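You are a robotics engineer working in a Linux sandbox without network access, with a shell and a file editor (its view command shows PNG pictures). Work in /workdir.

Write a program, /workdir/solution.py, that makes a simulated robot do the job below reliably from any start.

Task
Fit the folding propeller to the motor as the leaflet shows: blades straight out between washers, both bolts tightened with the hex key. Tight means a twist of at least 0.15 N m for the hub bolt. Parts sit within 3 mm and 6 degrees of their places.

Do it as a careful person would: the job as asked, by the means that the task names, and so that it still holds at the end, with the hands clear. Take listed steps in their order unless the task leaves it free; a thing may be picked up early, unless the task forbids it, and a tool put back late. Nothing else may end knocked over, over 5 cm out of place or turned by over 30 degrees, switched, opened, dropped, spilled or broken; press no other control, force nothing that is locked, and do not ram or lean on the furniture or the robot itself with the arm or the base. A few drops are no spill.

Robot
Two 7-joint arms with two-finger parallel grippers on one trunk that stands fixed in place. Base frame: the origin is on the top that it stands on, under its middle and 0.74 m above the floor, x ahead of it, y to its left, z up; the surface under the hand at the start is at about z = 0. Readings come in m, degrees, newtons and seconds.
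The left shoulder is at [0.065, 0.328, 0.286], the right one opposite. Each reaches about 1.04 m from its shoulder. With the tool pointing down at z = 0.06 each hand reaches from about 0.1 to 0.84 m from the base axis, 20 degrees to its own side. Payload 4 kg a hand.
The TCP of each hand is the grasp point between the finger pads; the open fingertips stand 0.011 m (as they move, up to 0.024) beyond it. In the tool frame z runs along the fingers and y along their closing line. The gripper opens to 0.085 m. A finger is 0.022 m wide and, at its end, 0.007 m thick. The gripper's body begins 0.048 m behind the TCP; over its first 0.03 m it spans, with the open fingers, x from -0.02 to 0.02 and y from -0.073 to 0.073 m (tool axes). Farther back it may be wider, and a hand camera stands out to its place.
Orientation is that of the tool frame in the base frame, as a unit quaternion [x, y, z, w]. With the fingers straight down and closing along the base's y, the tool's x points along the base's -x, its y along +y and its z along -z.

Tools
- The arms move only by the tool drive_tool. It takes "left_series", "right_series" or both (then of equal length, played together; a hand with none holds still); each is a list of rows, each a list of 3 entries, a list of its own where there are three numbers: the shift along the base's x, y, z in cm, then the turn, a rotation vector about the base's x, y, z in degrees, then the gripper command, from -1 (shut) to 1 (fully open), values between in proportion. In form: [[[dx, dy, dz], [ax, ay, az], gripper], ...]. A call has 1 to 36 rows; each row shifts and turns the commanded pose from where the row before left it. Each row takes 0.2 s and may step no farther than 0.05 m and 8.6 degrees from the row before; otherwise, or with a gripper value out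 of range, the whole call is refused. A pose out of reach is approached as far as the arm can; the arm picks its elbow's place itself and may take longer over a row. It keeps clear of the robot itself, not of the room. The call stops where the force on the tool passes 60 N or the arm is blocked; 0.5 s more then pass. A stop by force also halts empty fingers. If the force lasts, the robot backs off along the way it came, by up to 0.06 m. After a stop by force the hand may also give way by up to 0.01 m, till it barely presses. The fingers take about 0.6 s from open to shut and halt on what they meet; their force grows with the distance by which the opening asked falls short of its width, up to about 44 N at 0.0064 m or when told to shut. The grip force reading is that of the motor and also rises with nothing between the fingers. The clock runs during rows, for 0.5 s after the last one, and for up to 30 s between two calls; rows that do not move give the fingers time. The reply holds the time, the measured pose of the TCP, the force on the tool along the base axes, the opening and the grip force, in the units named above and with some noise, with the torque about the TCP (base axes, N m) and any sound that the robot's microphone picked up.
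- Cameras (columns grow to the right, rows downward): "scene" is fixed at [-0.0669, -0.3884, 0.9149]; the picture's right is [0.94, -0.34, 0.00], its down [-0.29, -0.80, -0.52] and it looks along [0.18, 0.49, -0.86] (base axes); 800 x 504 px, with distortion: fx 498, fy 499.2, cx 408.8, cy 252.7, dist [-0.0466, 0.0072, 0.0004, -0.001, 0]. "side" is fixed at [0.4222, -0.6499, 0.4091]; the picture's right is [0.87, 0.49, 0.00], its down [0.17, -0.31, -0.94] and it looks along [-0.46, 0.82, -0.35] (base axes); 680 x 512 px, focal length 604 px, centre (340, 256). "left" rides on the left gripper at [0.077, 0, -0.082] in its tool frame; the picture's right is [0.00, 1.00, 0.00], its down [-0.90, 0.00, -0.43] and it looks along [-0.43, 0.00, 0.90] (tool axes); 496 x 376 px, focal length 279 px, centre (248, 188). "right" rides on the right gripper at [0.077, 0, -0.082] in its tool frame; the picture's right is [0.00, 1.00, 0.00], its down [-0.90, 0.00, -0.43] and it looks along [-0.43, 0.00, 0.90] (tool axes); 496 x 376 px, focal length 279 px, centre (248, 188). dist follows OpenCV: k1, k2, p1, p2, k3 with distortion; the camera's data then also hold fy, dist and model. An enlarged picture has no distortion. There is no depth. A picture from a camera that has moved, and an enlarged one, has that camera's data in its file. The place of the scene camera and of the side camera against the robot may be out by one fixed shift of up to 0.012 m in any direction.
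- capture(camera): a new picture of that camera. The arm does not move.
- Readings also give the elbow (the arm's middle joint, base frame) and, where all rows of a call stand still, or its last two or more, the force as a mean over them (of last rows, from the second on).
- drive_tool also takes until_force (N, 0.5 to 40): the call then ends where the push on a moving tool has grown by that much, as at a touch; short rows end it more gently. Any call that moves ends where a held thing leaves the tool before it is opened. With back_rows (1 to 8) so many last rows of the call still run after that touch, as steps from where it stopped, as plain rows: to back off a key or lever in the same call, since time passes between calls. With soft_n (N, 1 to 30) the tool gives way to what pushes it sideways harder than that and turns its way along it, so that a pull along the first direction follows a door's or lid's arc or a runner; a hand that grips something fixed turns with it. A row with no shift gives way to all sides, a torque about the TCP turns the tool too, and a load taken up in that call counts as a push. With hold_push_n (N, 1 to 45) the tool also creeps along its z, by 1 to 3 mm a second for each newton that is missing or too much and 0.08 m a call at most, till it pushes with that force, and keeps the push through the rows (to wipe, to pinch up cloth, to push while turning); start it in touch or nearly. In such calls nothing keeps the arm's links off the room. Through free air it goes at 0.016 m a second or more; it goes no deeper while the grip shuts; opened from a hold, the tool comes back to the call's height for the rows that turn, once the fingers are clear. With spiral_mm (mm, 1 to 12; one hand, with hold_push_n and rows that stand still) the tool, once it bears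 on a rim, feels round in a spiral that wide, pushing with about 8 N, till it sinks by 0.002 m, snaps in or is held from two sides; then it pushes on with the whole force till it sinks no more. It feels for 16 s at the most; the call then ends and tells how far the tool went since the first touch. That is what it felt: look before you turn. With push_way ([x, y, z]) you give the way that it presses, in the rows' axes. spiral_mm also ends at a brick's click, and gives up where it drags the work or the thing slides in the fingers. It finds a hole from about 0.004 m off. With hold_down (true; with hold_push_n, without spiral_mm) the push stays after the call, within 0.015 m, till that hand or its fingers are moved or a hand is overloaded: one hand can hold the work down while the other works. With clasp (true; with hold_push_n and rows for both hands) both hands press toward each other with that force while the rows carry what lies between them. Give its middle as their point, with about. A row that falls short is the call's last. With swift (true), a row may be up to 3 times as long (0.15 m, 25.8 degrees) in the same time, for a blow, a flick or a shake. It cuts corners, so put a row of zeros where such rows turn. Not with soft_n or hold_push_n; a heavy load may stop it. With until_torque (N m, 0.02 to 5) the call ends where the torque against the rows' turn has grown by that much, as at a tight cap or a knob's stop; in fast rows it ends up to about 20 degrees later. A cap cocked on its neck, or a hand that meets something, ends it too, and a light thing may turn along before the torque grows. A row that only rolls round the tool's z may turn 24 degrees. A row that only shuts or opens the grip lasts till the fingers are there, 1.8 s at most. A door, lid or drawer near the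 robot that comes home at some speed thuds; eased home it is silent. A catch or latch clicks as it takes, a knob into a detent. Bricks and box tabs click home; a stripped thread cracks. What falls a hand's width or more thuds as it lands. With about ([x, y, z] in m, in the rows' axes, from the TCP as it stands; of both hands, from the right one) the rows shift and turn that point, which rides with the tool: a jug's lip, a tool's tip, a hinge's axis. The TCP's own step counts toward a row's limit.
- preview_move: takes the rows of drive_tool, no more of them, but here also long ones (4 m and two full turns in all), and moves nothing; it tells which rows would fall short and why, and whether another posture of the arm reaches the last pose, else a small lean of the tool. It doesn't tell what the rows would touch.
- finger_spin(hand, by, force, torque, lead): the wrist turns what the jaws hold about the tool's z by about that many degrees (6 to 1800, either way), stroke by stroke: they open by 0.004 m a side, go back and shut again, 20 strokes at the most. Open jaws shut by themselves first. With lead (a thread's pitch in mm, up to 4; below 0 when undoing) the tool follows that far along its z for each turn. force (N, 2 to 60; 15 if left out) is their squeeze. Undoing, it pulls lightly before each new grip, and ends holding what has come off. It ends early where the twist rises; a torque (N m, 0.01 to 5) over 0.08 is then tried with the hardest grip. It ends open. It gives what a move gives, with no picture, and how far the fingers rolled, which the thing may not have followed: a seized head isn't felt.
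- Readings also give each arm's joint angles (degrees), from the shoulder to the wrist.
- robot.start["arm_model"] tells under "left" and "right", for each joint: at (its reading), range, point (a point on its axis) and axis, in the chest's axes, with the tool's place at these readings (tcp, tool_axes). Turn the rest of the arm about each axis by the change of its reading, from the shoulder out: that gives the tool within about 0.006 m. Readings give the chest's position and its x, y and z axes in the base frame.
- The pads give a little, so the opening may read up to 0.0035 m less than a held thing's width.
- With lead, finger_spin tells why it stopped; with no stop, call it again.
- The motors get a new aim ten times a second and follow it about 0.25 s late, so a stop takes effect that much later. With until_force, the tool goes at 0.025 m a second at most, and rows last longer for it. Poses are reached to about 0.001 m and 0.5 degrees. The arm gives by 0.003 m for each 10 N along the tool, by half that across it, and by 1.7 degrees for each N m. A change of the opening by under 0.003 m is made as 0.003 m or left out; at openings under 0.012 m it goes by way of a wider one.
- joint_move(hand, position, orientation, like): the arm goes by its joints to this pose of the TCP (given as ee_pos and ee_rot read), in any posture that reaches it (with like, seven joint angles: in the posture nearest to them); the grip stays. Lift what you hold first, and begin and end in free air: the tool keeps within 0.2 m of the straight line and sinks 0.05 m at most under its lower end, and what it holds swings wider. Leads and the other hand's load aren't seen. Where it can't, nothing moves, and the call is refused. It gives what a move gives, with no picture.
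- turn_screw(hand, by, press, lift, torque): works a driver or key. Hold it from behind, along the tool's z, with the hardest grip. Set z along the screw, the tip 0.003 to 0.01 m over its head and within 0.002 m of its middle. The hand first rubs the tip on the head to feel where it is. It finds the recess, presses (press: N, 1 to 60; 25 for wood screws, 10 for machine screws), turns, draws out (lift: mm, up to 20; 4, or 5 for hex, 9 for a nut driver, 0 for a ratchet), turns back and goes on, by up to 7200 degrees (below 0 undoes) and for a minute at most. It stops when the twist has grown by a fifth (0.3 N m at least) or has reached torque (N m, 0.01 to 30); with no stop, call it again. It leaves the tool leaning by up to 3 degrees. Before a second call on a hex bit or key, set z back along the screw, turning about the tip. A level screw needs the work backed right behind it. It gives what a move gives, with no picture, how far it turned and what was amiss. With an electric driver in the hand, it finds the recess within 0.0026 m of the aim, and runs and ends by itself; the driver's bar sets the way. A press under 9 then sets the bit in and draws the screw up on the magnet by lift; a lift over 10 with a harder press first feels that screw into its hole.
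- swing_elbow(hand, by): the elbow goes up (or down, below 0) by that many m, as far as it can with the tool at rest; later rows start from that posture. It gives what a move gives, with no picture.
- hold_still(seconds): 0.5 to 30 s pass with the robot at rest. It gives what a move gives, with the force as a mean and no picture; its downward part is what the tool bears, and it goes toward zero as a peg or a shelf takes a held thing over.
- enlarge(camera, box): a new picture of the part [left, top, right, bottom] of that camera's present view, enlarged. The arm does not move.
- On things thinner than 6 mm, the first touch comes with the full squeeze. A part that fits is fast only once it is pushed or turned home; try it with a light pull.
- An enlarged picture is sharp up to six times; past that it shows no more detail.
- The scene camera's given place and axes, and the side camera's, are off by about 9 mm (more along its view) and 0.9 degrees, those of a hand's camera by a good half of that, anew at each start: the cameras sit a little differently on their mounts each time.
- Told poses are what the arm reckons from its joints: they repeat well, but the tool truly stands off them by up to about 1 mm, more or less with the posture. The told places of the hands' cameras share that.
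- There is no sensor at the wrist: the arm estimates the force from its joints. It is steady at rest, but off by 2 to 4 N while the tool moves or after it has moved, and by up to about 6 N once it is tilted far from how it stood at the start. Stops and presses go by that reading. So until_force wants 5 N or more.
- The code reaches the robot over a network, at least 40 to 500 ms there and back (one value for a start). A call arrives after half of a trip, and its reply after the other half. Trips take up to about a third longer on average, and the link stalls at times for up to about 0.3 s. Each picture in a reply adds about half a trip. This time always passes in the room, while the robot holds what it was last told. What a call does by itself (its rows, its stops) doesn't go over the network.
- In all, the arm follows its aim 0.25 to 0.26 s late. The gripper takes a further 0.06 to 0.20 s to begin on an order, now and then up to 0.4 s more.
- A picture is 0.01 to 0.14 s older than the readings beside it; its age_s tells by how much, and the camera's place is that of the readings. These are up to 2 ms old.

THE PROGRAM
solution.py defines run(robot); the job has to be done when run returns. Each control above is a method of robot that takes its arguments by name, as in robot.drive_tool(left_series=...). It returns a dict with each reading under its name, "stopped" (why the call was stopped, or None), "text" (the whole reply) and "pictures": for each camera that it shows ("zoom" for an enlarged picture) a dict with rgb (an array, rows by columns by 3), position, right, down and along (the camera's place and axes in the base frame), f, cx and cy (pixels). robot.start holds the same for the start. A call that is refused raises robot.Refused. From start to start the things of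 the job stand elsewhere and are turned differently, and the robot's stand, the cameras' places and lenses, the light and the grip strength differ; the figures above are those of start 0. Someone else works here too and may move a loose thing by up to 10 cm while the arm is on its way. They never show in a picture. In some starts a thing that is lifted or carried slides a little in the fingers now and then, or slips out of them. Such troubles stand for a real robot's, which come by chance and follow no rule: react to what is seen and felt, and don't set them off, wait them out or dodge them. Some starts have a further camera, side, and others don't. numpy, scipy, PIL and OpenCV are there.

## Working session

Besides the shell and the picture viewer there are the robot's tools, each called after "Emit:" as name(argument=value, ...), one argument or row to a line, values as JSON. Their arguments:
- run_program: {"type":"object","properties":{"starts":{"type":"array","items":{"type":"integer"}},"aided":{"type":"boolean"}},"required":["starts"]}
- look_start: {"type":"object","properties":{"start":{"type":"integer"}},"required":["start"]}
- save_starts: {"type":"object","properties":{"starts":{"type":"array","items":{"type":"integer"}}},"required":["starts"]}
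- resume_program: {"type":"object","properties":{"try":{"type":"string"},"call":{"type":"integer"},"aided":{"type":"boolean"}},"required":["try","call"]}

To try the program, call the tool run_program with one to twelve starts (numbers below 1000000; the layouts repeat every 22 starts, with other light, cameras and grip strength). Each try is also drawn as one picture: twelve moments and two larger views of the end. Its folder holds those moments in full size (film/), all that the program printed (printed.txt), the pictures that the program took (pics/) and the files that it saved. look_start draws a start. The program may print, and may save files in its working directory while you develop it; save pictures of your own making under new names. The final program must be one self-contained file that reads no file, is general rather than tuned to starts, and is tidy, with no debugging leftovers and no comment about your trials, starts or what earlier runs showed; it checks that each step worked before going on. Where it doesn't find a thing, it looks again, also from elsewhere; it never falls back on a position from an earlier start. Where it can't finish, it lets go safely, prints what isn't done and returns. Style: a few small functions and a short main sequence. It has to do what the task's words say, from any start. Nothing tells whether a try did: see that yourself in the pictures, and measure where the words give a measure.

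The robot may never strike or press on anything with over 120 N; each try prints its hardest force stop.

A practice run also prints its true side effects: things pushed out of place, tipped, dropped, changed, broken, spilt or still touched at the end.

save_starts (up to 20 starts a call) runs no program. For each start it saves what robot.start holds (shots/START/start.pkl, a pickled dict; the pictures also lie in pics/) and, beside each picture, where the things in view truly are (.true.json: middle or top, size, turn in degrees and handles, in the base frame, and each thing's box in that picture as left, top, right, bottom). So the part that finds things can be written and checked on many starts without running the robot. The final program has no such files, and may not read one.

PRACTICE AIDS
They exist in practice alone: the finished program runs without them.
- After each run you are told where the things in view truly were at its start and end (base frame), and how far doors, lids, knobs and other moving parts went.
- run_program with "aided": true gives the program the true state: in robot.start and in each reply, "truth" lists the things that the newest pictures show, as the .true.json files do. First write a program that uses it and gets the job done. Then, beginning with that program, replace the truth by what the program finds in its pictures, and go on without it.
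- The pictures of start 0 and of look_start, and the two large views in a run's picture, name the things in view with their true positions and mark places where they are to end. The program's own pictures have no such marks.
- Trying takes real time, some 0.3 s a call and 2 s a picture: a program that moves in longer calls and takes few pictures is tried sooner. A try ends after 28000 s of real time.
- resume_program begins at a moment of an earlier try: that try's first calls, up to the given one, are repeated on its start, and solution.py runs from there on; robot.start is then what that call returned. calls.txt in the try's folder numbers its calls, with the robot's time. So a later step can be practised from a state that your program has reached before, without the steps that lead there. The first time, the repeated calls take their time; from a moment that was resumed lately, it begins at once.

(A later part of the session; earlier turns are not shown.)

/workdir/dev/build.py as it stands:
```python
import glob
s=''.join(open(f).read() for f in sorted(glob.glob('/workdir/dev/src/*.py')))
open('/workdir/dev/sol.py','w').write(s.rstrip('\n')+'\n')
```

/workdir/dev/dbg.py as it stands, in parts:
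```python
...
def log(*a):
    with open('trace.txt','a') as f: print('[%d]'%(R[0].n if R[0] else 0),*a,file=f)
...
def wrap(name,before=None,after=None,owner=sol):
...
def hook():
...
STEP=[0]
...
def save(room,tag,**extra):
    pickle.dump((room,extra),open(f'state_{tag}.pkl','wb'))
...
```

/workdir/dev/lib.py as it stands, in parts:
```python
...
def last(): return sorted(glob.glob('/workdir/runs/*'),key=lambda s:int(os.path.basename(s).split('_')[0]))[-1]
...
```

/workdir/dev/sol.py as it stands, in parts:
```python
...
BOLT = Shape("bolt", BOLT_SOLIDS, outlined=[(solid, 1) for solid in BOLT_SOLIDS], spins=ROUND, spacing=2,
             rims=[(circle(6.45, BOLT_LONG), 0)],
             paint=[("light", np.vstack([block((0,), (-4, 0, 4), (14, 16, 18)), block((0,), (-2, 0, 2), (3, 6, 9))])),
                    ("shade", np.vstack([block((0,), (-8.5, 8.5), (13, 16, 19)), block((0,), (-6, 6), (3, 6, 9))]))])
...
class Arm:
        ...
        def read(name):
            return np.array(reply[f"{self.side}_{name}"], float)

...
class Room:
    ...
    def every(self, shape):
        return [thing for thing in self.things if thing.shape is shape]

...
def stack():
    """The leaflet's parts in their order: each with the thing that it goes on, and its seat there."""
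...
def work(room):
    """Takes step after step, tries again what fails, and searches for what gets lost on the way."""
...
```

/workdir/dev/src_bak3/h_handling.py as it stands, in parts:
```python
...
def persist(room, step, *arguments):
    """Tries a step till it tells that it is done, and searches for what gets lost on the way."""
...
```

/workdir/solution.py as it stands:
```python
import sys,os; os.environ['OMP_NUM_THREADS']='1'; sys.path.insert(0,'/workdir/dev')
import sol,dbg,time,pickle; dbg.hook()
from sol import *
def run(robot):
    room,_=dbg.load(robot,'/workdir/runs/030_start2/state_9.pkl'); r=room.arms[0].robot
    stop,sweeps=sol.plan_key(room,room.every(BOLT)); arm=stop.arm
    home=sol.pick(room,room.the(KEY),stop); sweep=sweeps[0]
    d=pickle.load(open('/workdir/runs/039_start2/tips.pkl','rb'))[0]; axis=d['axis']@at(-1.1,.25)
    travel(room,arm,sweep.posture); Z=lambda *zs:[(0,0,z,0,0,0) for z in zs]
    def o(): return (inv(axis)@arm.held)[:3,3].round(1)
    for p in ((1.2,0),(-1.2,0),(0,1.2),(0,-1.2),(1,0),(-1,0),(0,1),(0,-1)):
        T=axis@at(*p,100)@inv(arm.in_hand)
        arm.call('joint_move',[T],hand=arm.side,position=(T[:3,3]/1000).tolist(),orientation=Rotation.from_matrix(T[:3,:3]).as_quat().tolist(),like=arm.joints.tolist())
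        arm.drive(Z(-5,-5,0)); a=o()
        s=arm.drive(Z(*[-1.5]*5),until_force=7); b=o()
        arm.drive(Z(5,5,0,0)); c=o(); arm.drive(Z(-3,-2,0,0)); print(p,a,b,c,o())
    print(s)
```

```bash
cd /workdir/dev; cat src/i_key.py src/j_main.py; cat dbg.py full.py res.sh l1.py fake.py
```

```text
# ---------------------------------------------------------------- key work

SOCKET = 4.8        # depth of the hexagon in a bolt's head
PLAY = 8.0          # how far the key turns from the middle of the hexagon before it drives
TWIST = 0.45        # N m; three times what is asked, since the arm reads a twist only roughly

Sweep = namedtuple("Sweep", "merit angle pose posture")     # pose: the key's at the start of a stroke


def widest_sweep(space, bolt, stop):
    """The widest clockwise stroke that the hand can make with the key on a bolt's head, or None."""
    keys = [at(*bolt.pose[:3, 3]) @ at(z=BOLT_LONG - SOCKET - 4, yaw=-yaw) for yaw in ROUND]
    tools = [T @ inv(stop.grasp.in_hand) for T in keys]
    free = [bool(postures_for(space, [T], stop.grasp.width)) for T in tools]
    for angle in (180, 120, 60):
        sweeps = []
        for first in range(len(ROUND)):
            run = np.arange(first, first + angle // 15 + 2) % len(ROUND)
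            poses = [at(z=RISE / 2) @ tools[first]] + [tools[i] for i in (*run[::2], run[-1])]
            for merit, posture in postures_for(space, poses, stop.grasp.width) if all(free[i] for i in run) else ():
                if merit > -7 - space.room.setbacks:
                    sweeps.append(Sweep(merit - effort(posture, stop.posture) - 900 / angle, angle, keys[first], posture))
        if sweeps:
            return finest(sweeps)
    return None


def plan_key(room, bolts):
    """A stop at which to take the key, and the sweep for each of the bolts (None where there is none)."""
    key, plans = room.the(KEY), []
    for arm, grip in product(room.arms, grasps(KEY, key.pose, key.pose)):
        space = Space(room, arm, without=key)
        if stop := finest(stops_at(space, KEY, key.pose, grip)):
            sweeps = [widest_sweep(space, bolt, stop) for bolt in bolts]
            if any(sweeps):
                plans.append((stop.merit + sum(sweep.merit if sweep else -100 for sweep in sweeps), stop, sweeps))
    if not plans:
        raise Trouble("neither arm can work the key")
    return finest(plans)[1:]


def turn_key(arm, axis, *marks, **options):
    """Takes the key through marks of yaw and height about an upright axis. Tells whether it was stopped."""
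    now = inv(axis) @ arm.aim @ arm.in_hand
    z, yaw, tools = now[2, 3], marks[0][0] + (heading(now[:, 0]) - marks[0][0] + 160) % 360 - 160, [arm.aim]
    for next_yaw, next_z in marks:
        count = int(max(abs(next_yaw - yaw) / 8, abs(next_z - z) / 4)) + 1
        tools += [axis @ at(0, 0, *mark) @ inv(arm.in_hand) for mark in np.linspace((z, yaw), (next_z, next_yaw), count + 1)[1:]]
        yaw, z = next_yaw, next_z
    return bool(arm.drive([step_between(a, b) for a, b in zip(tools, tools[1:])], **options))


def touch(arm, place, start, depth):
    """Lowers the key's tip at a place, from the height start, till it touches. Gives the height that it comes to."""
    arm.bring(place @ at(z=start))
    feel_down(arm, depth)
    return arm.held[2, 3]


def bears_twist(arm, axis, idle):
    """Turns on by small steps, and tells whether the bolt comes to hold against the whole twist."""
    yaw, z = heading((inv(axis) @ arm.held)[:, 0]), arm.held[2, 3]
    for turned in range(3, 25, 3):
        turn_key(arm, axis, (yaw - turned, z))
        twist = abs(arm.moment[2] - idle)
        if twist > TWIST:
            break
    turn_key(arm, axis, (yaw + PLAY / 2, z))
    return twist > TWIST


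def find_head(room, arm, bolt, sweep):
    """Finds a bolt by eye and by touch. Gives its axis, and the heights of the plate and of its head."""
    plate = room.the(PLATE)
    seat, floor = seat_on(plate, sweep.pose), plate.pose[2, 3] + PLATE_THICK
    travel(room, arm, sweep.posture)
    line_up(room, arm, plate, at(z=14) @ seat)
    axis, above = plate.pose @ seat, floor + 20
    inward, axis[2, 3] = (plate.pose - axis)[:2, 3] / POST, 0
    short = floor - touch(arm, at(*15 * inward) @ axis, above, 28)
    sight = (arm.held - arm.tool @ arm.mount)[:3, 3]        # the tip was seen along this line, and is now felt on it
    arm.in_hand = inv(arm.tool) @ at(*sight * short / sight[2]) @ arm.held
    arm.rise_to(arm.tool[2, 3] + 20)
    top = touch(arm, at(*4.5 * inward) @ axis, above, 15)
    arm.rise_to(arm.tool[2, 3] + above - top)
    arm.bring(axis @ at(7, 0, above))
    view = arm.zoom(put(axis, (0, 0, top)), 18)
    head = match(view, HEAD, [axis @ at(z=top)], 7, (2, 2, 0.05, 0.01, 0.01, 0.01), arm.part.solids())
    if head.quality < 0.6:
        raise Lost(bolt)
    return at(*(head.pose - axis)[:2, 3]) @ axis, floor, top


def tighten(arm, angle, axis, floor, top):
    """Drives one bolt home stroke by stroke. Tells whether it is down on the plate and tight."""
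    lowest, misses = floor + BOLT_LONG - SHANK - SOCKET, 0
    for _ in range(60 if top > floor + 6 else 0):
        aim = axis @ at(*PECKS[misses])
        z, idle = touch(arm, aim, top + 2, SOCKET + 5), arm.moment[2]
        if z < max(lowest, top - SOCKET) - 2 or misses == 20:
            break
        if top - z > 0.6:
            inside, off_aim = top - z > 3, (inv(aim) @ arm.held)[:2, 3]
            if turn_key(arm, aim, (-angle - PLAY, z + 0.3 if inside else z - 2.2), until_torque=TWIST):
                return bears_twist(arm, aim, idle) and arm.held[2, 3] < lowest + 1.5
            if not inside:
                feel_down(arm, 4)
                z = arm.held[2, 3]
            if top - z > 3:
                top, axis, misses = z + SOCKET - angle / 360 * PITCH, aim @ at(*off_aim / 2), -1
            turn_key(arm, axis, (-angle, z + 0.3), (-angle, top + 3), (0, top + 3))
        else:
            arm.bring(aim @ at(z=top + 3))
        misses += 1
    return False


def key_round(room, step):
    """Takes the key, tightens those of the loose bolts that it can, and puts it back."""
    key, loose = room.the(KEY), [bolt for bolt in room.every(BOLT) if not bolt.tight]
    stop, sweeps = plan_key(room, loose)
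    arm, home = stop.arm, pick(room, key, stop)
    try:
        for bolt, sweep in zip(loose, sweeps):
            for _ in range(4 if sweep else 0):
                try:
                    bolt.tight = tighten(arm, sweep.angle, *find_head(room, arm, bolt, sweep))
                finally:
                    arm.rise_to((at(z=RISE / 2) @ sweep.pose @ inv(stop.grasp.in_hand))[2, 3])
                if bolt.tight:
                    break
    finally:
        if arm.part:
            set_down(room, home)
# ---------------------------------------------------------------- main

Step = namedtuple("Step", "words work number shape base seat", defaults=[None] * 4)


def stack():
    """The leaflet's parts in their order: each with the thing that it goes on, and its seat there."""
    z = BAR_TOP
    for shape, thick in ((WASHER, WASHER_THICK), (BLADE, ROOT_THICK), (WASHER, WASHER_THICK)):
        yield from ((shape, RIG, at(yaw=yaw) @ at(POST, 0, z)) for yaw in (0, 180))
        z += thick
    yield PLATE, RIG, at(z=z)
    yield from ((BOLT, PLATE, at(x, 0, 1)) for x in (POST, -POST))


def open_steps(room):
    """What is still to do, in its order."""
    steps = [Step(f"fit a {part[0].name}", fit_part, number, *part) for number, part in enumerate(stack(), 1)
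             if all(thing.step != number for thing in room.things)]
    return steps + [Step("tighten a bolt", key_round)] * (2 - sum(bolt.tight for bolt in room.every(BOLT)))


def work(room):
    """Takes step after step, tries again what fails, and searches for what gets lost on the way."""
    while steps := open_steps(room):
        try:
            steps[0].work(room, steps[0])
            trouble = Trouble("it does not come right")
        except Lost as lost:
            room.things.remove(lost.thing)
            search(room, lost.thing.shape, lost.thing.middle())
            trouble = lost
        except Trouble as other:
            trouble = other
        room.setbacks = room.setbacks + 1 if len(open_steps(room)) >= len(steps) else 0
        if room.setbacks > 12 or any(arm.part for arm in room.arms):
            raise trouble


def get_ready(room):
    for arm in room.arms:
        arm.rise_to(400)
    for arm in room.arms:
        arm.calibrate()
    survey(room)
    survey_tray(room)


def clear_away(room):
    """Lowers whatever is still in a hand till it rests, lets go, and parks the arms."""
    for arm in room.arms:
        if arm.part:
            height, arm.part = arm.tool[2, 3], None
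            arm.move(at(z=-height) @ arm.tool, stride=20, until_force=7)
            arm.jaws(arm.gap + 12)
            arm.rise_to(height)
    for arm in room.arms:
        if arm.busy:
            travel(room, arm, PARKED)


def run(robot):
    room = Room(robot)
    try:
        get_ready(room)
        work(room)
    except Trouble as trouble:
        print(f"Stopped: {trouble}. Not done: {', '.join(step.words for step in open_steps(room))}.")
    clear_away(room)
"""Development hooks: overlays of matches, a trace, checkpoints."""
import sol,os,pickle,time,traceback
from sol import *
np.set_printoptions(precision=2,suppress=True,linewidth=170)
N=[0]; R=[None]; QUIET=[0]; TRUTH={}
def log(*a):
    with open('trace.txt','a') as f: print('[%d]'%(R[0].n if R[0] else 0),*a,file=f)
def overlay(view,shape,T,mask=None,im=None,col=(0,0,255),k=2):
    if im is None: im=cv2.resize(view.rgb[...,::-1].copy(),None,fx=k,fy=k,interpolation=cv2.INTER_LINEAR)
    rows=model_edges(view,shape,T,view.cover([]) if mask is None else mask)
    for u,v in (view.project(put(T,rows[:,:3]))+.5)*k-.5: cv2.circle(im,(int(round(u)),int(round(v))),1,col,-1)
    return im
def slim(view): return dict(rgb=view.rgb,camera=view.camera.copy(),f=view.focal,cx=view.centre[0]+.5,cy=view.centre[1]+.5,hand=view.hand)
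def unslim(d):
    v=View(d,d['camera']); v.hand=d['hand']; return v
def dump(view,shape,T,hidden,text,**more):
    os.makedirs('dbg',exist_ok=True); N[0]+=1
    im=overlay(view,shape,T,view.cover([*view.hand,*hidden]))
    cv2.putText(im,'%d %s %s'%(N[0],shape.name,text),(5,28),0,1,(0,255,255),2)
    name='dbg/%03d_%s'%(N[0],shape.name.replace(' ','_'))
    cv2.imwrite(name+'.jpg',im,[cv2.IMWRITE_JPEG_QUALITY,85])
    pickle.dump(dict(view=slim(view),hidden=list(hidden),shape=shape.name,**more),open(name+'.pkl','wb'))
def near_truth(shape,T):
    if not R[0] or shape.points is None: return ''
    c=put(T,shape.boxes[:,:3].mean(0) if 0 else (shape.points.max(0)+shape.points.min(0))/2)
    k={'washer':'washer','blade':'blade','clamp plate':'plate','bolt':'bolt','hex key':'key'}.get(shape.name)
    ts=[t for t in R[0].truth if k and k in t['name']]
    if not ts: return ''
    t=min(ts,key=lambda t:norm(1000*np.array(t['centre'])-c))
    return 'TRUE-seen %s yaw %.1f tilt %.1f'%((1000*np.array(t['centre'])-c).round(1),(t['yaw']-heading(T[:,0])+90)%180-90,t['tilt'])
_match=sol.match
def match(view,shape,guesses,reach,doubt,hidden=()):
    fit=_match(view,shape,guesses,reach,doubt,hidden)
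    if view.focal>300 and not QUIET[0] and fit.seen>11:
        dump(view,shape,fit.pose,hidden,'q%.2f n%d'%(fit.quality,fit.seen),guesses=guesses,reach=reach,doubt=doubt,fit=tuple(fit))
        log('   #%d'%N[0],sys._getframe(1).f_code.co_name,shape.name,'q%.2f n%d'%(fit.quality,fit.seen),step_between(guesses[0],fit.pose).round(1),near_truth(shape,fit.pose))
    return fit
import sys
def describe(stop):
    T=stop.pose@inv(stop.grasp.in_hand); tilt=np.degrees(np.arcsin(T[2,0]))
    return f"{stop.arm.side[0]} m{stop.merit:.1f} t{tilt:.0f} yaw{heading(np.cross(T[:3,1],(0,0,1))):.0f} at {stop.pose[:3,3].round()}"
def wrap(name,before=None,after=None,owner=sol):
    f=getattr(owner,name)
    def g(*a,**k):
        if before: before(*a,**k)
        try: r=f(*a,**k)
        except Trouble as e:
            if not getattr(e,'told',0): e.told=1; log('!! in',name,':',e); print('[%d] !!'%R[0].n,name,e)
            raise
        if after: after(r,*a,**k)
        return r
    setattr(owner,name,g)
def hook():
    sol.match=match
    _sf=sol.stray_fit
    def stray_fit(room,view,shape,place,hidden):
        QUIET[0]+=1; r=_sf(room,view,shape,place,hidden); QUIET[0]-=1
        if r[0]>.5 or view.focal>1000:
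            dump(view,shape,r[1],hidden,'like %.2f'%r[0],place=place,level=room.level(place),fit=r); log('   #%d'%N[0],'stray',shape.name,'%.2f'%r[0],'f%.0f'%view.focal,place.round(),'slant %.0f head %.0f'%(slant(r[1]),heading(r[1][:,2])),near_truth(shape,r[1]))
        return r
    sol.stray_fit=stray_fit
    def things(r,room): log('things',[(t.shape.name[:5],*map(int,t.middle().round())) for t in room.things])
    wrap('survey',after=things); wrap('survey_tray',after=things)
    wrap('search',before=lambda room,s,n:log('search',s.name,n.round()),after=lambda r,room,*a:things(r,room))
    wrap('pick',before=lambda room,t,s:log(' pick',t.shape.name,describe(s),'w',s.grasp.width,s.grasp.opening),after=lambda r,room,t,s:log('   gap %.1f'%s.arm.gap))
    wrap('set_down',before=lambda room,s:log(' set',describe(s)))
    def fd(arm,depth): arm.z0=arm.aim[2,3]
    wrap('feel_down',before=fd,after=lambda r,arm,depth:log('   feel',r,'short %.1f'%(arm.tool[2,3]-arm.z0+depth),'F',arm.force.round(),'z %.1f'%arm.held[2,3] if arm.part else ''))
    wrap('turn_key',after=lambda r,arm,axis,*m,**k:(k or len(m)==1) and log('   turn',r,'yaw %.0f z %.1f'%(heading((inv(axis)@arm.held)[:,0]),arm.held[2,3]),'M %.2f'%arm.moment[2],'F',arm.force.round(),'gap %.1f'%arm.gap))
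    wrap('touch',after=lambda r,arm,place,*a:log('      off',(inv(place)@arm.held)[:2,3].round(1),'at',arm.held[:2,3].round(1),'sl %.1f'%slant(arm.held)))
    wrap('bears_twist',after=lambda r,arm,*a:log('  bears',r,'M %.2f'%arm.moment[2]))
    wrap('tighten',before=lambda room,arm,s:log(' tighten',s.angle,'%.1f'%s.merit),after=lambda r,*a:log(' tight',r))
    wrap('vantage',after=lambda r,room,arm,m,T:distance(r,T)>1 and log('   aside %.0f'%distance(r,T)))
    for n in ('travel','fit_part','key_round','get_ready','clear_away'): wrap(n)
    def begin(room,step,*a):
        k=STEP[0]; STEP[0]+=1; save(room,str(k)); log('STEP',k,a[0].name if isinstance(a[0],Shape) else 'key','cpu %.0f'%time.process_time())
    wrap('persist',before=begin)
STEP=[0]
import copyreg
SH={s.name:s for s in [*vars(sol).values(),*MARKS.values()] if isinstance(s,Shape)}
def shape_named(n): return SH[n]
copyreg.pickle(Shape,lambda s:(shape_named,(s.name,)))
copyreg.pickle(View,lambda v:(unslim,(slim(v),)))
class Counting:
    """Counts calls so that a checkpoint knows where to resume."""
    def __init__(s,robot,n=0): s.r=robot; s.n=n; s.start=robot.start; s.Refused=robot.Refused; s.last=None; s.truth=[]; R[0]=s
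    def __getattr__(s,name):
        if name.startswith('__'): raise AttributeError(name)
        f=getattr(s.r,name)
        def g(**k):
            s.n+=1
            try: s.last=f(**k)
            except s.Refused as e: log('REFUSED',name,e); raise
            if s.last.get('pictures'): s.truth=s.last.get('truth',[])
            st=s.last['stopped']
            if st and 'changed by as much' not in st and 'torque' not in st: log('STOPPED',name,st[:200])
            for line in s.last['text'].split('\n'):
                if any(w in line for w in ('sound','thud','crack','out of reach')): log('TEXT',line[:200])
            return s.last
        return g
    def __reduce__(s): return (int,(s.n,))
def save(room,tag,**extra):
    pickle.dump((room,extra),open(f'state_{tag}.pkl','wb'))
def load(robot,path):
    room,extra=pickle.load(open(path,'rb')); r=Counting(robot,room.arms[0].robot)
    for arm in room.arms: arm.robot=r
    return room,extra
def resume(robot,folder,k):
    room,_=load(robot,'/workdir/runs/%s/state_%d.pkl'%(folder,k)); STEP[0]=k
    try:
        for st in list(sol.stack())[k:]: sol.persist(room,sol.fit_part,*st)
        sol.persist(room,sol.key_round,room.every(BOLT))
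    except Trouble as e: print('NOT DONE',e)
    sol.clear_away(room)
import sys,os; os.environ['OMP_NUM_THREADS']='1'; sys.path.insert(0,'/workdir/dev')
import sol,dbg,time; dbg.hook()
def run(robot):
    r=dbg.Counting(robot); sol.run(r); print('calls',r.n,'time',r.last['time'],'cpu %.0f'%time.process_time())
#!/bin/bash
# res.sh folder step
cat > /workdir/solution.py <<EOT
import sys,os; os.environ['OMP_NUM_THREADS']='1'; sys.path.insert(0,'/workdir/dev')
import sol,dbg,time; dbg.hook()
def run(robot):
    dbg.resume(robot,'$1',$2)
EOT
grep "STEP $2" /workdir/runs/$1/trace.txt
from fake import *
import sol,sys,time
def carry_stats(room,thing,a,b):
    arm=a.arm; arm.joints=a.posture; arm.part=thing; arm.in_hand=a.grasp.in_hand; arm.gap=a.grasp.width
    sp=Space(room,arm,15,PARKED,thing); t=time.process_time()
    legs=route(sp,a.posture,b.posture,True); mode='L'
    if not legs: legs=route(sp,a.posture,b.posture,False); mode='FREE'
    arm.part=None
    if not legs: return 'NONE'
    w=[a.posture]+[p for l in legs for p in waypoints(arm.chain,l)]
    H=arm.chain.forward(np.vstack([np.linspace(p,q,12) for p,q in zip(w,w[1:])]))[0]@arm.in_hand
    arm.joints=PARKED
    return f"{thing.shape.name[:2]}{arm.side[0]}:{mode}{len(w)-1} s{max(slant(T) for T in H):.0f} z{H[:,2,3].max():.0f} j{np.abs(np.diff(w,axis=0)).max(1).sum():.0f}"+(f" t{time.process_time()-t:.0f}" if time.process_time()-t>3 else '')
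for i in map(int,sys.argv[1:]):
    room=room_of(i); out=[]
    for shape,base,seat in stack():
        for k in range(4):
            goal=room.the(base).pose@seat
            loose=sorted([t for t in room.every(shape) if not t.step],key=lambda t:distance(t.pose,goal)+30*slant(t.pose))
            if not loose: break
            thing=loose[0]; st=plan_move(room,thing,free_sleeves(room) if shape is BOLT and slant(thing.pose)>45 else [goal])
            if not st: out.append('noplan'); thing.pose=goal; thing.step=1; break
            out.append(carry_stats(room,thing,*st[1:])); thing.pose=at(z=-st[2].grasp.drop)@st[2].pose
            if distance(thing.pose,goal)<3: thing.step=1; break
    stop,sw=plan_key(room,room.every(BOLT)); ps=[stop]+[stop._replace(posture=s.posture) for s in sw if s]+[stop]
    out+=[carry_stats(room,room.the(KEY),a,b) for a,b in zip(ps,ps[1:])]
    print(i,'cpu %.0f'%time.process_time(),[s and s.angle for s in sw],' | '.join(out),flush=True)
from sol import *
import tr
MOTOR={**{i:(155,250) for i in (0,2,5,6,10,14,15,17)},**{i:(155,-250) for i in (3,4,11)},**{i:(145,250) for i in (1,16,18)},**{i:(145,-250) for i in (7,12,13)},8:(195,-250),9:(195,-200),19:(195,200)}
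class FakeRobot:
    def __init__(s,i): s.start=tr.start(i)
def things_of(T,layout):
    out=[]; seen=set()
    for t in T:
        c=1000*np.array(t['centre']); n=t['name']; y=t['yaw']
        if any(m==n and norm(c-p)<12 for m,p in seen): continue
        seen.add((n,tuple(c)))
        if n=='clamp plate': out.append(Thing(PLATE,at(c[0],c[1],0,y)))
        if n=='propeller blade': out.append(Thing(BLADE,at(c[0],c[1],0,y)@at(-109.5)))
        if n=='leaflet': out.append(Thing(LEAFLET,at(c[0],c[1],0,y+90)@at(-96.5)))
        if 'key' in n:
            out.append(Thing(KEY,at(c[0],c[1],5,y))); out.append(Thing(TRAY,at(c[0],c[1],0,y+90)))
        if n=='hub bolt':
            out.append(Thing(BOLT,at(c[0],c[1],5) if t['tilt']<45 else at(c[0],c[1],11.5,y+180)@pose(turn=(0,90,0))@at(z=-10)))
        if n=='nylon washer':
            out.append(Thing(WASHER,at(c[0],c[1],15) if t['tilt']<5 else at(*c,-11)@pose(turn=(0,22,0))@at(z=-1.25)))
    out.append(Thing(RIG,at(*MOTOR[layout],0,90)))
    return out
def room_of(i):
    room=Room(FakeRobot(i)); import glob,pickle; T=sum((pickle.load(open(f,'rb'))['T'] for f in glob.glob('/workdir/runs/02[45]_start%d/survey.pkl'%(i%22))),[])[::-1]+tr.truth(i%22)
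    room.things=things_of(T,i%22); room.unknown=45; flip=i%22 in (1,16,18,7,12,13); x=MOTOR[i%22][0]; a,b=(x-465,x+235) if flip else (x-235,x+465); room.table=np.float32([[a,-900],[b,-900],[b,900],[a,900]]); return room
def describe(stop):
    T=stop.pose@inv(stop.grasp.in_hand); tilt=np.degrees(np.arcsin(T[2,0]))
    return f"{stop.arm.side[0]} m{stop.merit:.1f} t{tilt:.0f} yaw{heading(np.cross(T[:3,1],(0,0,1))):.0f}"
```

```bash
cd /workdir/dev; python3 - <<'E'
s=open('dbg.py').read()
s=s.replace("""    wrap('tighten',before=lambda room,arm,s:log(' tighten',s.angle,'%.1f'%s.merit),after=lambda r,*a:log(' tight',r))
""","""    wrap('tighten',before=lambda arm,angle,axis,floor,top:log(' tighten',angle,axis[:2,3].round(1),'floor %.1f top %.1f'%(floor,top)),after=lambda r,*a:log(' tight',r))
""")
s=s.replace("""    for n in ('travel','fit_part','key_round','get_ready','clear_away'): wrap(n)
    def begin(room,step,*a):
        k=STEP[0]; STEP[0]+=1; save(room,str(k)); log('STEP',k,a[0].name if isinstance(a[0],Shape) else 'key','cpu %.0f'%time.process_time())
    wrap('persist',before=begin)
""","""    for n in ('travel','get_ready','clear_away'): wrap(n)
    def begin(room,step):
        k=STEP[0]; STEP[0]+=1; save(room,str(k)); log('STEP',k,step.words,step.number,'t %.0f cpu %.0f'%(R[0].last['time'] if R[0].last else 0,time.process_time()))
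    for n in ('fit_part','key_round'): wrap(n,before=begin)
    wrap('route',after=lambda r,space,a,b,steady:steady and not r and log('   no level route'))
""")
s=s.replace("""    try:
        for st in list(sol.stack())[k:]: sol.persist(room,sol.fit_part,*st)
        sol.persist(room,sol.key_round,room.every(BOLT))
    except""","""    try: sol.work(room)
    except""")
open('dbg.py','w').write(s)
E
python3 build.py; cp full.py ../solution.py; ls ../runs | tail -3; python3 -c "import sol,dbg; dbg.hook()"
```

```text
041_start2
041_start4
042_start2
```

Emit:
run_program(
  starts=[0,1,3,9],
  aided=true,
)

```text
start 0: the program crashed; ended at 110 s after 38 calls; force stops 0; side effects: none; picture: runs/043_start0/film.png
truly, at the start (base frame, m): propeller blade middle [0.197, 0.548, 0.007], turned 4.0 degrees; nylon washer middle [0.055, -0.075, 0.016], turned -90.0 degrees; nylon washer middle [0.102, -0.075, 0.016], turned -90.0 degrees; propeller blade middle [0.192, 0.681, 0.007], turned 6.0 degrees; nylon washer middle [0.055, -0.125, 0.016], turned -90.0 degrees; nylon washer middle [0.102, -0.125, 0.016], turned -90.0 degrees; clamp plate middle [0.099, -0.218, 0.004], turned -146.0 degrees; hub bolt middle [0.145, -0.075, 0.015], turned -90.0 degrees; hub bolt middle [0.171, -0.114, 0.012], turned -83.0 degrees; t-handle hex key middle [0.205, -0.1, 0.066], turned -90.0 degrees; leaflet middle [0.467, 0.18, 0.133], turned -84.0 degrees; tape measure middle [0.52, -0.27, 0.033], turned -107.0 degrees
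truly, at the end (base frame, m): propeller blade middle [0.197, 0.548, 0.007], turned 4.0 degrees; nylon washer middle [0.055, -0.075, 0.016], turned -90.0 degrees; nylon washer middle [0.102, -0.075, 0.016], turned -90.0 degrees; propeller blade middle [0.192, 0.681, 0.007], turned 6.0 degrees; nylon washer middle [0.055, -0.125, 0.016], turned -90.0 degrees; nylon washer middle [0.102, -0.125, 0.016], turned -90.0 degrees; clamp plate middle [0.099, -0.218, 0.004], turned -146.0 degrees; hub bolt middle [0.145, -0.075, 0.015], turned -90.0 degrees; hub bolt middle [0.171, -0.114, 0.012], turned -83.0 degrees; t-handle hex key middle [0.205, -0.1, 0.066], turned -90.0 degrees; leaflet middle [0.467, 0.18, 0.133], turned -84.0 degrees
Traceback (most recent call last):
  File "solution.py", line 4, in run
    r=dbg.Counting(robot); sol.run(r); print('calls',r.n,'time',r.last['time'],'cpu %.0f'%time.process_time())
                           ~~~~~~~^^^
  File "/workdir/dev/sol.py", line 1618, in run
    work(room)
    ~~~~^^^^^^
  File "/workdir/dev/sol.py", line 1579, in work
    steps[0].work(room, steps[0])
    ~~~~~~~~~~~~~^^^^^^^^^^^^^^^^
  File "/workdir/dev/dbg.py", line 45, in g
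    if before: before(*a,**k)
               ~~~~~~^^^^^^^^
  File "/workdir/dev/dbg.py", line 76, in begin
    k=STEP[0]; STEP[0]+=1; save(room,str(k)); log('STEP',k,step.words,step.number,'t %.0f cpu %.0f'%(R[0].last['time'] if R[0].last else 0,time.process_time()))
                                                                                                     ~~~~~~~~~^^^^^^^^
KeyError: 'time'

start 1: the program crashed; ended at 178 s after 78 calls; force stops 0; side effects: none; picture: runs/043_start1/film.png
truly, at the start (base frame, m): propeller blade middle [0.184, -0.017, 0.007], turned 163.0 degrees; nylon washer middle [0.245, 0.575, 0.016], turned 90.0 degrees; nylon washer middle [0.198, 0.575, 0.016], turned 90.0 degrees; propeller blade middle [0.203, -0.157, 0.007], turned -12.0 degrees; nylon washer middle [0.245, 0.625, 0.016], turned 90.0 degrees; nylon washer middle [0.198, 0.625, 0.016], turned 90.0 degrees; clamp plate middle [0.262, 0.17, 0.004], turned -158.0 degrees; hub bolt middle [0.137, 0.566, 0.012], turned 32.0 degrees; hub bolt middle [0.158, 0.605, 0.012], turned -40.0 degrees; t-handle hex key middle [0.095, 0.6, 0.066], turned 90.0 degrees; tape measure middle [-0.22, 0.77, 0.033], turned 73.0 degrees
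truly, at the end (base frame, m): propeller blade middle [0.184, -0.017, 0.007], turned 163.0 degrees; nylon washer middle [0.245, 0.575, 0.016], turned 90.0 degrees; nylon washer middle [0.198, 0.575, 0.016], turned 90.0 degrees; propeller blade middle [0.203, -0.157, 0.007], turned -12.0 degrees; nylon washer middle [0.245, 0.625, 0.016], turned 90.0 degrees; nylon washer middle [0.198, 0.625, 0.016], turned 90.0 degrees; clamp plate middle [0.262, 0.17, 0.004], turned -158.0 degrees; hub bolt middle [0.137, 0.566, 0.012], turned 32.0 degrees; hub bolt middle [0.158, 0.605, 0.012], turned -40.0 degrees; t-handle hex key middle [0.095, 0.6, 0.066], turned 90.0 degrees
Traceback (most recent call last):
  File "solution.py", line 4, in run
    r=dbg.Counting(robot); sol.run(r); print('calls',r.n,'time',r.last['time'],'cpu %.0f'%time.process_time())
                           ~~~~~~~^^^
  File "/workdir/dev/sol.py", line 1618, in run
    work(room)
    ~~~~^^^^^^
  File "/workdir/dev/sol.py", line 1579, in work
    steps[0].work(room, steps[0])
    ~~~~~~~~~~~~~^^^^^^^^^^^^^^^^
  File "/workdir/dev/dbg.py", line 45, in g
    if before: before(*a,**k)
               ~~~~~~^^^^^^^^
  File "/workdir/dev/dbg.py", line 76, in begin
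    k=STEP[0]; STEP[0]+=1; save(room,str(k)); log('STEP',k,step.words,step.number,'t %.0f cpu %.0f'%(R[0].last['time'] if R[0].last else 0,time.process_time()))
                                                                                                     ~~~~~~~~~^^^^^^^^
KeyError: 'time'

start 3: the program crashed; ended at 134 s after 50 calls; force stops 0; side effects: none; picture: runs/043_start3/film.png
truly, at the start (base frame, m): propeller blade middle [0.262, 0.03, 0.007], turned -13.0 degrees; nylon washer middle [0.055, -0.575, 0.016], turned -90.0 degrees; nylon washer middle [0.102, -0.575, 0.016], turned -90.0 degrees; propeller blade middle [0.245, 0.218, 0.007], turned 47.0 degrees; nylon washer middle [0.055, -0.625, 0.016], turned -90.0 degrees; nylon washer middle [0.102, -0.625, 0.016], turned -90.0 degrees; clamp plate middle [0.056, -0.119, 0.004], turned -58.0 degrees; hub bolt middle [0.145, -0.575, 0.015], turned -90.0 degrees; hub bolt middle [0.164, -0.625, 0.012], turned -15.0 degrees; leaflet middle [0.431, -0.37, 0.133], turned -78.0 degrees; t-handle hex key middle [0.205, -0.6, 0.066], turned -90.0 degrees
truly, at the end (base frame, m): propeller blade middle [0.262, 0.03, 0.007], turned -13.0 degrees; nylon washer middle [0.055, -0.575, 0.016], turned -90.0 degrees; nylon washer middle [0.102, -0.575, 0.016], turned -90.0 degrees; propeller blade middle [0.245, 0.218, 0.007], turned 47.0 degrees; nylon washer middle [0.055, -0.625, 0.016], turned -90.0 degrees; nylon washer middle [0.102, -0.625, 0.016], turned -90.0 degrees; clamp plate middle [0.056, -0.119, 0.004], turned -58.0 degrees; hub bolt middle [0.145, -0.575, 0.015], turned -90.0 degrees; hub bolt middle [0.164, -0.625, 0.012], turned -15.0 degrees;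 t-handle hex key middle [0.205, -0.6, 0.066], turned -90.0 degrees; leaflet middle [0.431, -0.37, 0.133], turned -78.0 degrees; tape measure middle [0.52, -0.77, 0.033], turned -107.0 degrees
Traceback (most recent call last):
  File "solution.py", line 4, in run
    r=dbg.Counting(robot); sol.run(r); print('calls',r.n,'time',r.last['time'],'cpu %.0f'%time.process_time())
                           ~~~~~~~^^^
  File "/workdir/dev/sol.py", line 1618, in run
    work(room)
    ~~~~^^^^^^
  File "/workdir/dev/sol.py", line 1579, in work
    steps[0].work(room, steps[0])
    ~~~~~~~~~~~~~^^^^^^^^^^^^^^^^
  File "/workdir/dev/dbg.py", line 45, in g
    if before: before(*a,**k)
               ~~~~~~^^^^^^^^
  File "/workdir/dev/dbg.py", line 76, in begin
    k=STEP[0]; STEP[0]+=1; save(room,str(k)); log('STEP',k,step.words,step.number,'t %.0f cpu %.0f'%(R[0].last['time'] if R[0].last else 0,time.process_time()))
                                                                                                     ~~~~~~~~~^^^^^^^^
KeyError: 'time'

start 9: the program crashed; ended at 107 s after 41 calls; force stops 0; side effects: none; picture: runs/043_start9/film.png
truly, at the start (base frame, m): propeller blade middle [0.175, -0.471, 0.007], turned -169.0 degrees; nylon washer middle [0.295, 0.125, 0.016], turned 90.0 degrees; nylon washer middle [0.248, 0.125, 0.016], turned 90.0 degrees; propeller blade middle [0.183, -0.648, 0.007], turned 168.0 degrees; nylon washer middle [0.295, 0.175, 0.016], turned 90.0 degrees; nylon washer middle [0.248, 0.175, 0.016], turned 90.0 degrees; clamp plate middle [0.324, -0.004, 0.004], turned -25.0 degrees; hub bolt middle [0.205, 0.125, 0.015], turned 90.0 degrees; hub bolt middle [0.205, 0.175, 0.015], turned 90.0 degrees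; t-handle hex key middle [0.145, 0.15, 0.066], turned 90.0 degrees
truly, at the end (base frame, m): propeller blade middle [0.175, -0.471, 0.007], turned -169.0 degrees; nylon washer middle [0.295, 0.125, 0.016], turned 90.0 degrees; nylon washer middle [0.248, 0.125, 0.016], turned 90.0 degrees; propeller blade middle [0.183, -0.648, 0.007], turned 168.0 degrees; nylon washer middle [0.295, 0.175, 0.016], turned 90.0 degrees; nylon washer middle [0.248, 0.175, 0.016], turned 90.0 degrees; clamp plate middle [0.324, -0.004, 0.004], turned -25.0 degrees; hub bolt middle [0.205, 0.125, 0.015], turned 90.0 degrees; hub bolt middle [0.205, 0.175, 0.015], turned 90.0 degrees; t-handle hex key middle [0.145, 0.15, 0.066], turned 90.0 degrees
Traceback (most recent call last):
  File "solution.py", line 4, in run
    r=dbg.Counting(robot); sol.run(r); print('calls',r.n,'time',r.last['time'],'cpu %.0f'%time.process_time())
                           ~~~~~~~^^^
  File "/workdir/dev/sol.py", line 1618, in run
    work(room)
    ~~~~^^^^^^
  File "/workdir/dev/sol.py", line 1579, in work
    steps[0].work(room, steps[0])
    ~~~~~~~~~~~~~^^^^^^^^^^^^^^^^
  File "/workdir/dev/dbg.py", line 45, in g
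    if before: before(*a,**k)
               ~~~~~~^^^^^^^^
  File "/workdir/dev/dbg.py", line 76, in begin
    k=STEP[0]; STEP[0]+=1; save(room,str(k)); log('STEP',k,step.words,step.number,'t %.0f cpu %.0f'%(R[0].last['time'] if R[0].last else 0,time.process_time()))
                                                                                                     ~~~~~~~~~^^^^^^^^
KeyError: 'time'
```

```bash
cd /workdir/dev; python3 - <<'E'
s=open('dbg.py').read()
s=s.replace("R[0].last['time'] if R[0].last else 0","R[0].t")
s=s.replace("s.last=None; s.truth=[]","s.last=None; s.t=0; s.truth=[]")
s=s.replace("            st=s.last['stopped']\n","            st=s.last['stopped']; s.t=s.last.get('time',s.t)\n")
open('dbg.py','w').write(s)
s=open('full.py').read()
s=s.replace("r.last['time']","r.t")
open('full.py','w').write(s)
E
cp full.py ../solution.py
```

```text
(no output)
```

Emit:
run_program(
  starts=[0,1,3,9],
  aided=true,
)

```text
start 0: the program ran to its end; ended at 1193 s after 497 calls; force stops 0; side effects: none; picture: runs/044_start0/film.png
truly, at the start (base frame, m): propeller blade middle [0.197, 0.548, 0.007], turned 4.0 degrees; nylon washer middle [0.055, -0.075, 0.016], turned -90.0 degrees; nylon washer middle [0.102, -0.075, 0.016], turned -90.0 degrees; propeller blade middle [0.192, 0.681, 0.007], turned 6.0 degrees; nylon washer middle [0.055, -0.125, 0.016], turned -90.0 degrees; nylon washer middle [0.102, -0.125, 0.016], turned -90.0 degrees; clamp plate middle [0.099, -0.218, 0.004], turned -146.0 degrees; hub bolt middle [0.145, -0.075, 0.015], turned -90.0 degrees; hub bolt middle [0.171, -0.114, 0.012], turned -83.0 degrees; t-handle hex key middle [0.205, -0.1, 0.066], turned -90.0 degrees; leaflet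 middle [0.467, 0.18, 0.133], turned -84.0 degrees; tape measure middle [0.52, -0.27, 0.033], turned -107.0 degrees
truly, at the end (base frame, m): propeller blade middle [0.154, 0.387, 0.061], turned 90.0 degrees; nylon washer middle [0.155, 0.223, 0.053], turned -105.0 degrees; nylon washer middle [0.154, 0.277, 0.053], turned 151.0 degrees; propeller blade middle [0.154, 0.113, 0.061], turned -90.0 degrees; nylon washer middle [0.155, 0.223, 0.066], turned 102.0 degrees; nylon washer middle [0.155, 0.277, 0.066], turned 116.0 degrees; clamp plate middle [0.155, 0.25, 0.071], turned 90.0 degrees; hub bolt middle [0.153, 0.215, 0.081], turned 162.0 degrees; hub bolt middle [0.171, -0.114, 0.012], turned -83.0 degrees
[291] !! set_down a bolt is lost
[493] !! search a bolt is nowhere to be seen
Stopped: a bolt is nowhere to be seen. Not done: fit a bolt, fit a bolt, tighten a bolt, tighten a bolt.
calls 497 time 1193.0 cpu 317

start 1: the program ran to its end; ended at 1257 s after 542 calls; force stops 0; side effects: none; picture: runs/044_start1/film.png
truly, at the start (base frame, m): propeller blade middle [0.184, -0.017, 0.007], turned 163.0 degrees; nylon washer middle [0.245, 0.575, 0.016], turned 90.0 degrees; nylon washer middle [0.198, 0.575, 0.016], turned 90.0 degrees; propeller blade middle [0.203, -0.157, 0.007], turned -12.0 degrees; nylon washer middle [0.245, 0.625, 0.016], turned 90.0 degrees; nylon washer middle [0.198, 0.625, 0.016], turned 90.0 degrees; clamp plate middle [0.262, 0.17, 0.004], turned -158.0 degrees; hub bolt middle [0.137, 0.566, 0.012], turned 32.0 degrees; hub bolt middle [0.158, 0.605, 0.012], turned -40.0 degrees; t-handle hex key middle [0.095, 0.6, 0.066], turned 90.0 degrees; tape measure middle [-0.22, 0.77, 0.033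], turned 73.0 degrees
truly, at the end (base frame, m): propeller blade middle [0.145, 0.387, 0.061], turned 90.0 degrees; nylon washer middle [0.145, 0.223, 0.053], turned 8.0 degrees; nylon washer middle [0.145, 0.277, 0.053], turned 48.0 degrees; propeller blade middle [0.145, 0.113, 0.061], turned -90.0 degrees; nylon washer middle [0.145, 0.223, 0.066], turned -85.0 degrees; nylon washer middle [0.145, 0.277, 0.066], turned 111.0 degrees; clamp plate middle [0.145, 0.25, 0.071], turned -90.0 degrees; hub bolt middle [0.147, 0.219, 0.079], turned -97.0 degrees; hub bolt middle [0.158, 0.605, 0.012], turned -40.0 degrees
[216] !! pick the bolt has moved
[218] !! pick a bolt is lost
[226] !! pick a bolt is lost
[247] !! pick a bolt is lost
[255] !! pick a bolt is lost
[263] !! pick a bolt is lost
[346] !! set_down a bolt is lost
[538] !! search a bolt is nowhere to be seen
Stopped: a bolt is nowhere to be seen. Not done: fit a bolt, fit a bolt, tighten a bolt, tighten a bolt.
calls 542 time 1256.8 cpu 427

start 3: the program ran to its end; ended at 408 s after 195 calls; force stops 0; side effects: none; picture: runs/044_start3/film.png
truly, at the start (base frame, m): propeller blade middle [0.262, 0.03, 0.007], turned -13.0 degrees; nylon washer middle [0.055, -0.575, 0.016], turned -90.0 degrees; nylon washer middle [0.102, -0.575, 0.016], turned -90.0 degrees; propeller blade middle [0.245, 0.218, 0.007], turned 47.0 degrees; nylon washer middle [0.055, -0.625, 0.016], turned -90.0 degrees; nylon washer middle [0.102, -0.625, 0.016], turned -90.0 degrees; clamp plate middle [0.056, -0.119, 0.004], turned -58.0 degrees; hub bolt middle [0.145, -0.575, 0.015], turned -90.0 degrees; hub bolt middle [0.164, -0.625, 0.012], turned -15.0 degrees; leaflet middle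 [0.431, -0.37, 0.133], turned -78.0 degrees; t-handle hex key middle [0.205, -0.6, 0.066], turned -90.0 degrees
truly, at the end (base frame, m): propeller blade middle [0.156, -0.114, 0.061], turned 90.0 degrees; nylon washer middle [0.155, -0.277, 0.053], turned -3.0 degrees; nylon washer middle [0.156, -0.223, 0.053], turned 33.0 degrees; propeller blade middle [0.155, -0.387, 0.061], turned -90.0 degrees; nylon washer middle [0.156, -0.223, 0.066], turned 60.0 degrees; nylon washer middle [0.2, -0.33, 0.009], turned -87.0 degrees; clamp plate middle [0.056, -0.119, 0.004], turned -58.0 degrees; hub bolt middle [0.145, -0.575, 0.015], turned -90.0 degrees; hub bolt middle [0.164, -0.625, 0.012], turned -15.0 degrees; t-handle hex key middle [0.205, -0.6, 0.066], turned -90.0 degrees
[98] !! pick a blade is lost
[161] !! travel a washer is lost
[191] !! fit_part neither arm can bring a washer to its place
[191] !! fit_part neither arm can bring a washer to its place
[191] !! fit_part neither arm can bring a washer to its place
[191] !! fit_part neither arm can bring a washer to its place
[191] !! fit_part neither arm can bring a washer to its place
[191] !! fit_part neither arm can bring a washer to its place
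[191] !! fit_part neither arm can bring a washer to its place
[191] !! fit_part neither arm can bring a washer to its place
[191] !! fit_part neither arm can bring a washer to its place
[191] !! fit_part neither arm can bring a washer to its place
[191] !! fit_part neither arm can bring a washer to its place
[191] !! fit_part neither arm can bring a washer to its place
[191] !! fit_part neither arm can bring a washer to its place
Stopped: neither arm can bring a washer to its place. Not done: fit a washer, fit a clamp plate, fit a bolt, fit a bolt, tighten a bolt, tighten a bolt.
calls 195 time 407.8 cpu 45

start 9: the program ran to its end; ended at 782 s after 384 calls; force stops 0; side effects: none; picture: runs/044_start9/film.png
truly, at the start (base frame, m): propeller blade middle [0.175, -0.471, 0.007], turned -169.0 degrees; nylon washer middle [0.295, 0.125, 0.016], turned 90.0 degrees; nylon washer middle [0.248, 0.125, 0.016], turned 90.0 degrees; propeller blade middle [0.183, -0.648, 0.007], turned 168.0 degrees; nylon washer middle [0.295, 0.175, 0.016], turned 90.0 degrees; nylon washer middle [0.248, 0.175, 0.016], turned 90.0 degrees; clamp plate middle [0.324, -0.004, 0.004], turned -25.0 degrees; hub bolt middle [0.205, 0.125, 0.015], turned 90.0 degrees; hub bolt middle [0.205, 0.175, 0.015], turned 90.0 degrees; t-handle hex key middle [0.145, 0.15, 0.066], turned 90.0 degrees
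truly, at the end (base frame, m): propeller blade middle [0.175, -0.471, 0.007], turned -169.0 degrees; nylon washer middle [0.222, -0.142, 0.009], turned 0.0 degrees; nylon washer middle [0.195, -0.228, 0.053], turned -143.0 degrees; propeller blade middle [0.183, -0.648, 0.007], turned 168.0 degrees; nylon washer middle [0.295, 0.175, 0.016], turned 90.0 degrees; nylon washer middle [0.248, 0.175, 0.016], turned 90.0 degrees; clamp plate middle [0.324, -0.004, 0.004], turned -25.0 degrees; hub bolt middle [0.205, 0.125, 0.015], turned 90.0 degrees; hub bolt middle [0.205, 0.175, 0.015], turned 90.0 degrees
[64] !! travel the left arm finds no free way
[108] !! travel a washer is lost
[125] !! pick a washer is lost
[141] !! pick a washer is lost
[156] !! pick a washer is lost
[171] !! pick a washer is lost
[187] !! pick a washer is lost
[203] !! travel a washer is lost
[380] !! search a washer is nowhere to be seen
Stopped: a washer is nowhere to be seen. Not done: fit a washer, fit a blade, fit a blade, fit a washer, fit a washer, fit a clamp plate, fit a bolt, fit a bolt, tighten a bolt, tighten a bolt.
calls 384 time 781.8 cpu 80
```

```bash
cd /workdir/runs; awk '/STEP 7/{f=1} f' 044_start0/trace.txt | cut -c1-170 | head -50
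```

```text
[209] STEP 7 fit a bolt 8 t 494 cpu 42
[209]  pick bolt r m-0.6 t25 yaw105 at [145. -75.   5.] w 13 25.0
[213]    #43 look_again bolt q0.95 n120 [-0.4  0.1 -0.   0.   0.   0. ] TRUE-seen [ 0.1 -0.3  0.2] yaw -89.8 tilt 0.0
[216]    feel False short -0.3 F [-1.  0.  0.] 
[218]    gap 12.7
[218]  set r m-0.7 t25 yaw-105 at [155. 223.  68.]
[225]    #44 line_up clamp plate q0.88 n144 [-0.3 -0.3 -0.  -0.   0.  -0. ] TRUE-seen [-0.5  0.2 -0. ] yaw 0.0 tilt 0.0
[226]    #45 check_hold bolt q0.95 n81 [ 1.2  2.9 -2.2  5.7 -0.8 -0. ] TRUE-seen [-0.2  2.   1.9] yaw -15.9 tilt 1.0
[228]    feel True short 5.5 F [-0. -1.  3.] z 72.5
[231]    #46 line_up clamp plate q0.95 n130 [ 0.4  0.3 -0.  -0.  -0.   0. ] TRUE-seen [ 0.1 -0.1 -0. ] yaw 0.0 tilt 0.0
[232]    #47 check_hold bolt q0.98 n82 [ 1.6  6.8 -1.1 14.3 -3.3  0.2] TRUE-seen [0.  1.2 2.3] yaw -15.8 tilt 9.0
[234]    feel True short 5.2 F [-0. -3.  4.] z 72.3
[237]    feel True short 5.5 F [-0. -2.  4.] z 72.5
[240]    feel True short 5.2 F [ 0. -2.  4.] z 72.2
[244]    #48 look_again bolt q0.62 n120 [-4.2 -7.4  0.   0.  -0.   0. ] TRUE-seen [1.3 3.4 1. ] yaw -19.0 tilt 57.0
[244] STEP 8 fit a bolt 8 t 558 cpu 44
[244]  pick bolt r m-0.7 t25 yaw-120 at [151. 216.  68.] w 13 25.0
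[246]    #49 look_again bolt q0.69 n120 [ 0.6  0.4  0.   0.  -0.   0. ] TRUE-seen [0.7 3.  1. ] yaw -19.0 tilt 57.0
[249]    feel False short -0.1 F [-1. -1.  3.] 
[251]    gap 13.3
[251]  set r m-0.9 t25 yaw-105 at [155. 223.  68.]
[254]    #50 line_up clamp plate q0.89 n142 [-0.5  0.2 -0.  -0.   0.   0.2] TRUE-seen [ 0.5 -0.3 -0. ] yaw -0.2 tilt 0.0
[255]    #51 check_hold bolt q0.67 n100 [ 0.9  9.8 -0.7 25.6 -4.5 -0.5] TRUE-seen [2.3 2.  0.9] yaw -0.5 tilt 57.0
[257]    feel True short 6.1 F [-0. -2.  3.] z 73.1
[260]    #52 line_up clamp plate q0.91 n162 [ 0.6  0.4 -0.   0.  -0.   0.4] TRUE-seen [-0.1  0.4 -0. ] yaw -0.6 tilt 0.0
[261]    #53 check_hold bolt q0.67 n101 [ 1.6  6.1 -1.7 14.2 -3.4  0.6] TRUE-seen [1.1 1.2 0. ] yaw 1.8 tilt 46.0
[263]    feel True short 5.5 F [-1. -2.  3.] z 72.5
[266]    feel True short 5.6 F [-0. -1.  2.] z 72.6
[269]    feel True short 5.8 F [-1. -2.  3.] z 72.8
[272]    feel True short 5.6 F [ 0. -2.  3.] z 72.6
[275]    feel True short 5.6 F [-0. -3.  3.] z 72.6
[278]    feel True short 5.5 F [-1. -1.  3.] z 72.5
[281]    feel True short 5.7 F [-1. -1.  3.] z 72.7
[284]    #54 line_up clamp plate q0.90 n156 [-0.2 -0.5  0.  -0.   0.   0. ] TRUE-seen [ 0.1 -0.1 -0. ] yaw -0.6 tilt 0.0
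[285]    #55 check_hold bolt q0.60 n113 [ 4.5 13.1 -1.9 29.8 -6.   0.9] TRUE-seen [-0.8 -1.6  1.4] yaw 2.1 tilt 46.0
[287]    feel True short 4.4 F [-1. -0.  2.] z 71.4
[291]    #56 look_again bolt q0.46 n112 [ 1.4 -3.7  0.  -0.  -0.  -0. ] TRUE-seen [-3.6 -4.4  3. ] yaw 86.4 tilt 89.0
[291] !! in set_down : a bolt is lost
[291] search bolt [155. 223.  80.]
[307]    #57 stray bolt 0.55 f540 [232. -51.   8.] slant 90 head -3 TRUE-seen [-55.4 -66.8   0.5] yaw -65.3 tilt 90.0
[308]    #58 stray bolt 0.39 f1637 [228. -47.  11.] slant 90 head 0 TRUE-seen [-55.3 -66.1   5.5] yaw 88.8 tilt 90.0
[312]    #59 stray bolt 0.51 f540 [232. -51.   8.] slant 90 head 101 TRUE-seen [-60.7 -59.7   0.5] yaw 2.3 tilt 90.0
[313]    #60 stray bolt 0.47 f1637 [231. -52.  11.] slant 90 head -4 TRUE-seen [-55.4 -67.1   0.5] yaw 21.4 tilt 90.0
[336]    #61 stray bolt 0.53 f502 [ 82. -52.   8.] slant 90 head -166 TRUE-seen [ 82.3 -66.1   0.5] yaw 89.8 tilt 90.0
[337]    #62 stray bolt 0.39 f1637 [ 87. -48.  11.] slant 75 head -179 TRUE-seen [ 82.  -65.7   1.2] yaw -83.7 tilt 90.0
[344]    #63 small_things bolt q0.32 n93 [ 2.4 -1.2  0.   0.   0.  -0.1] TRUE-seen [22.9 12.  -2.9] yaw -83.0 tilt 90.0
[344]    #64 small_things bolt q0.41 n88 [ 0.3  4.  -0.  -0.  -0.  -0.3] TRUE-seen [ 25.2 -43.1  -2.9] yaw -82.9 tilt 90.0
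[344]    #65 stray bolt 0.50 f537 [229. -50.   8.] slant 75 head -107 TRUE-seen [-57.7 -59.7   1.2] yaw 24.3 tilt 90.0
[344]    #66 stray bolt 0.62 f537 [ 53. -52.   8.] slant 75 head -174 TRUE-seen [111.5 -64.8   1.2] yaw -88.5 tilt 90.0
[345]    #67 stray bolt 0.46 f1626 [ 58. -49.  11.] slant 75 head 179 TRUE-seen [111.7 -66.    1.2] yaw -81.9 tilt 90.0
```

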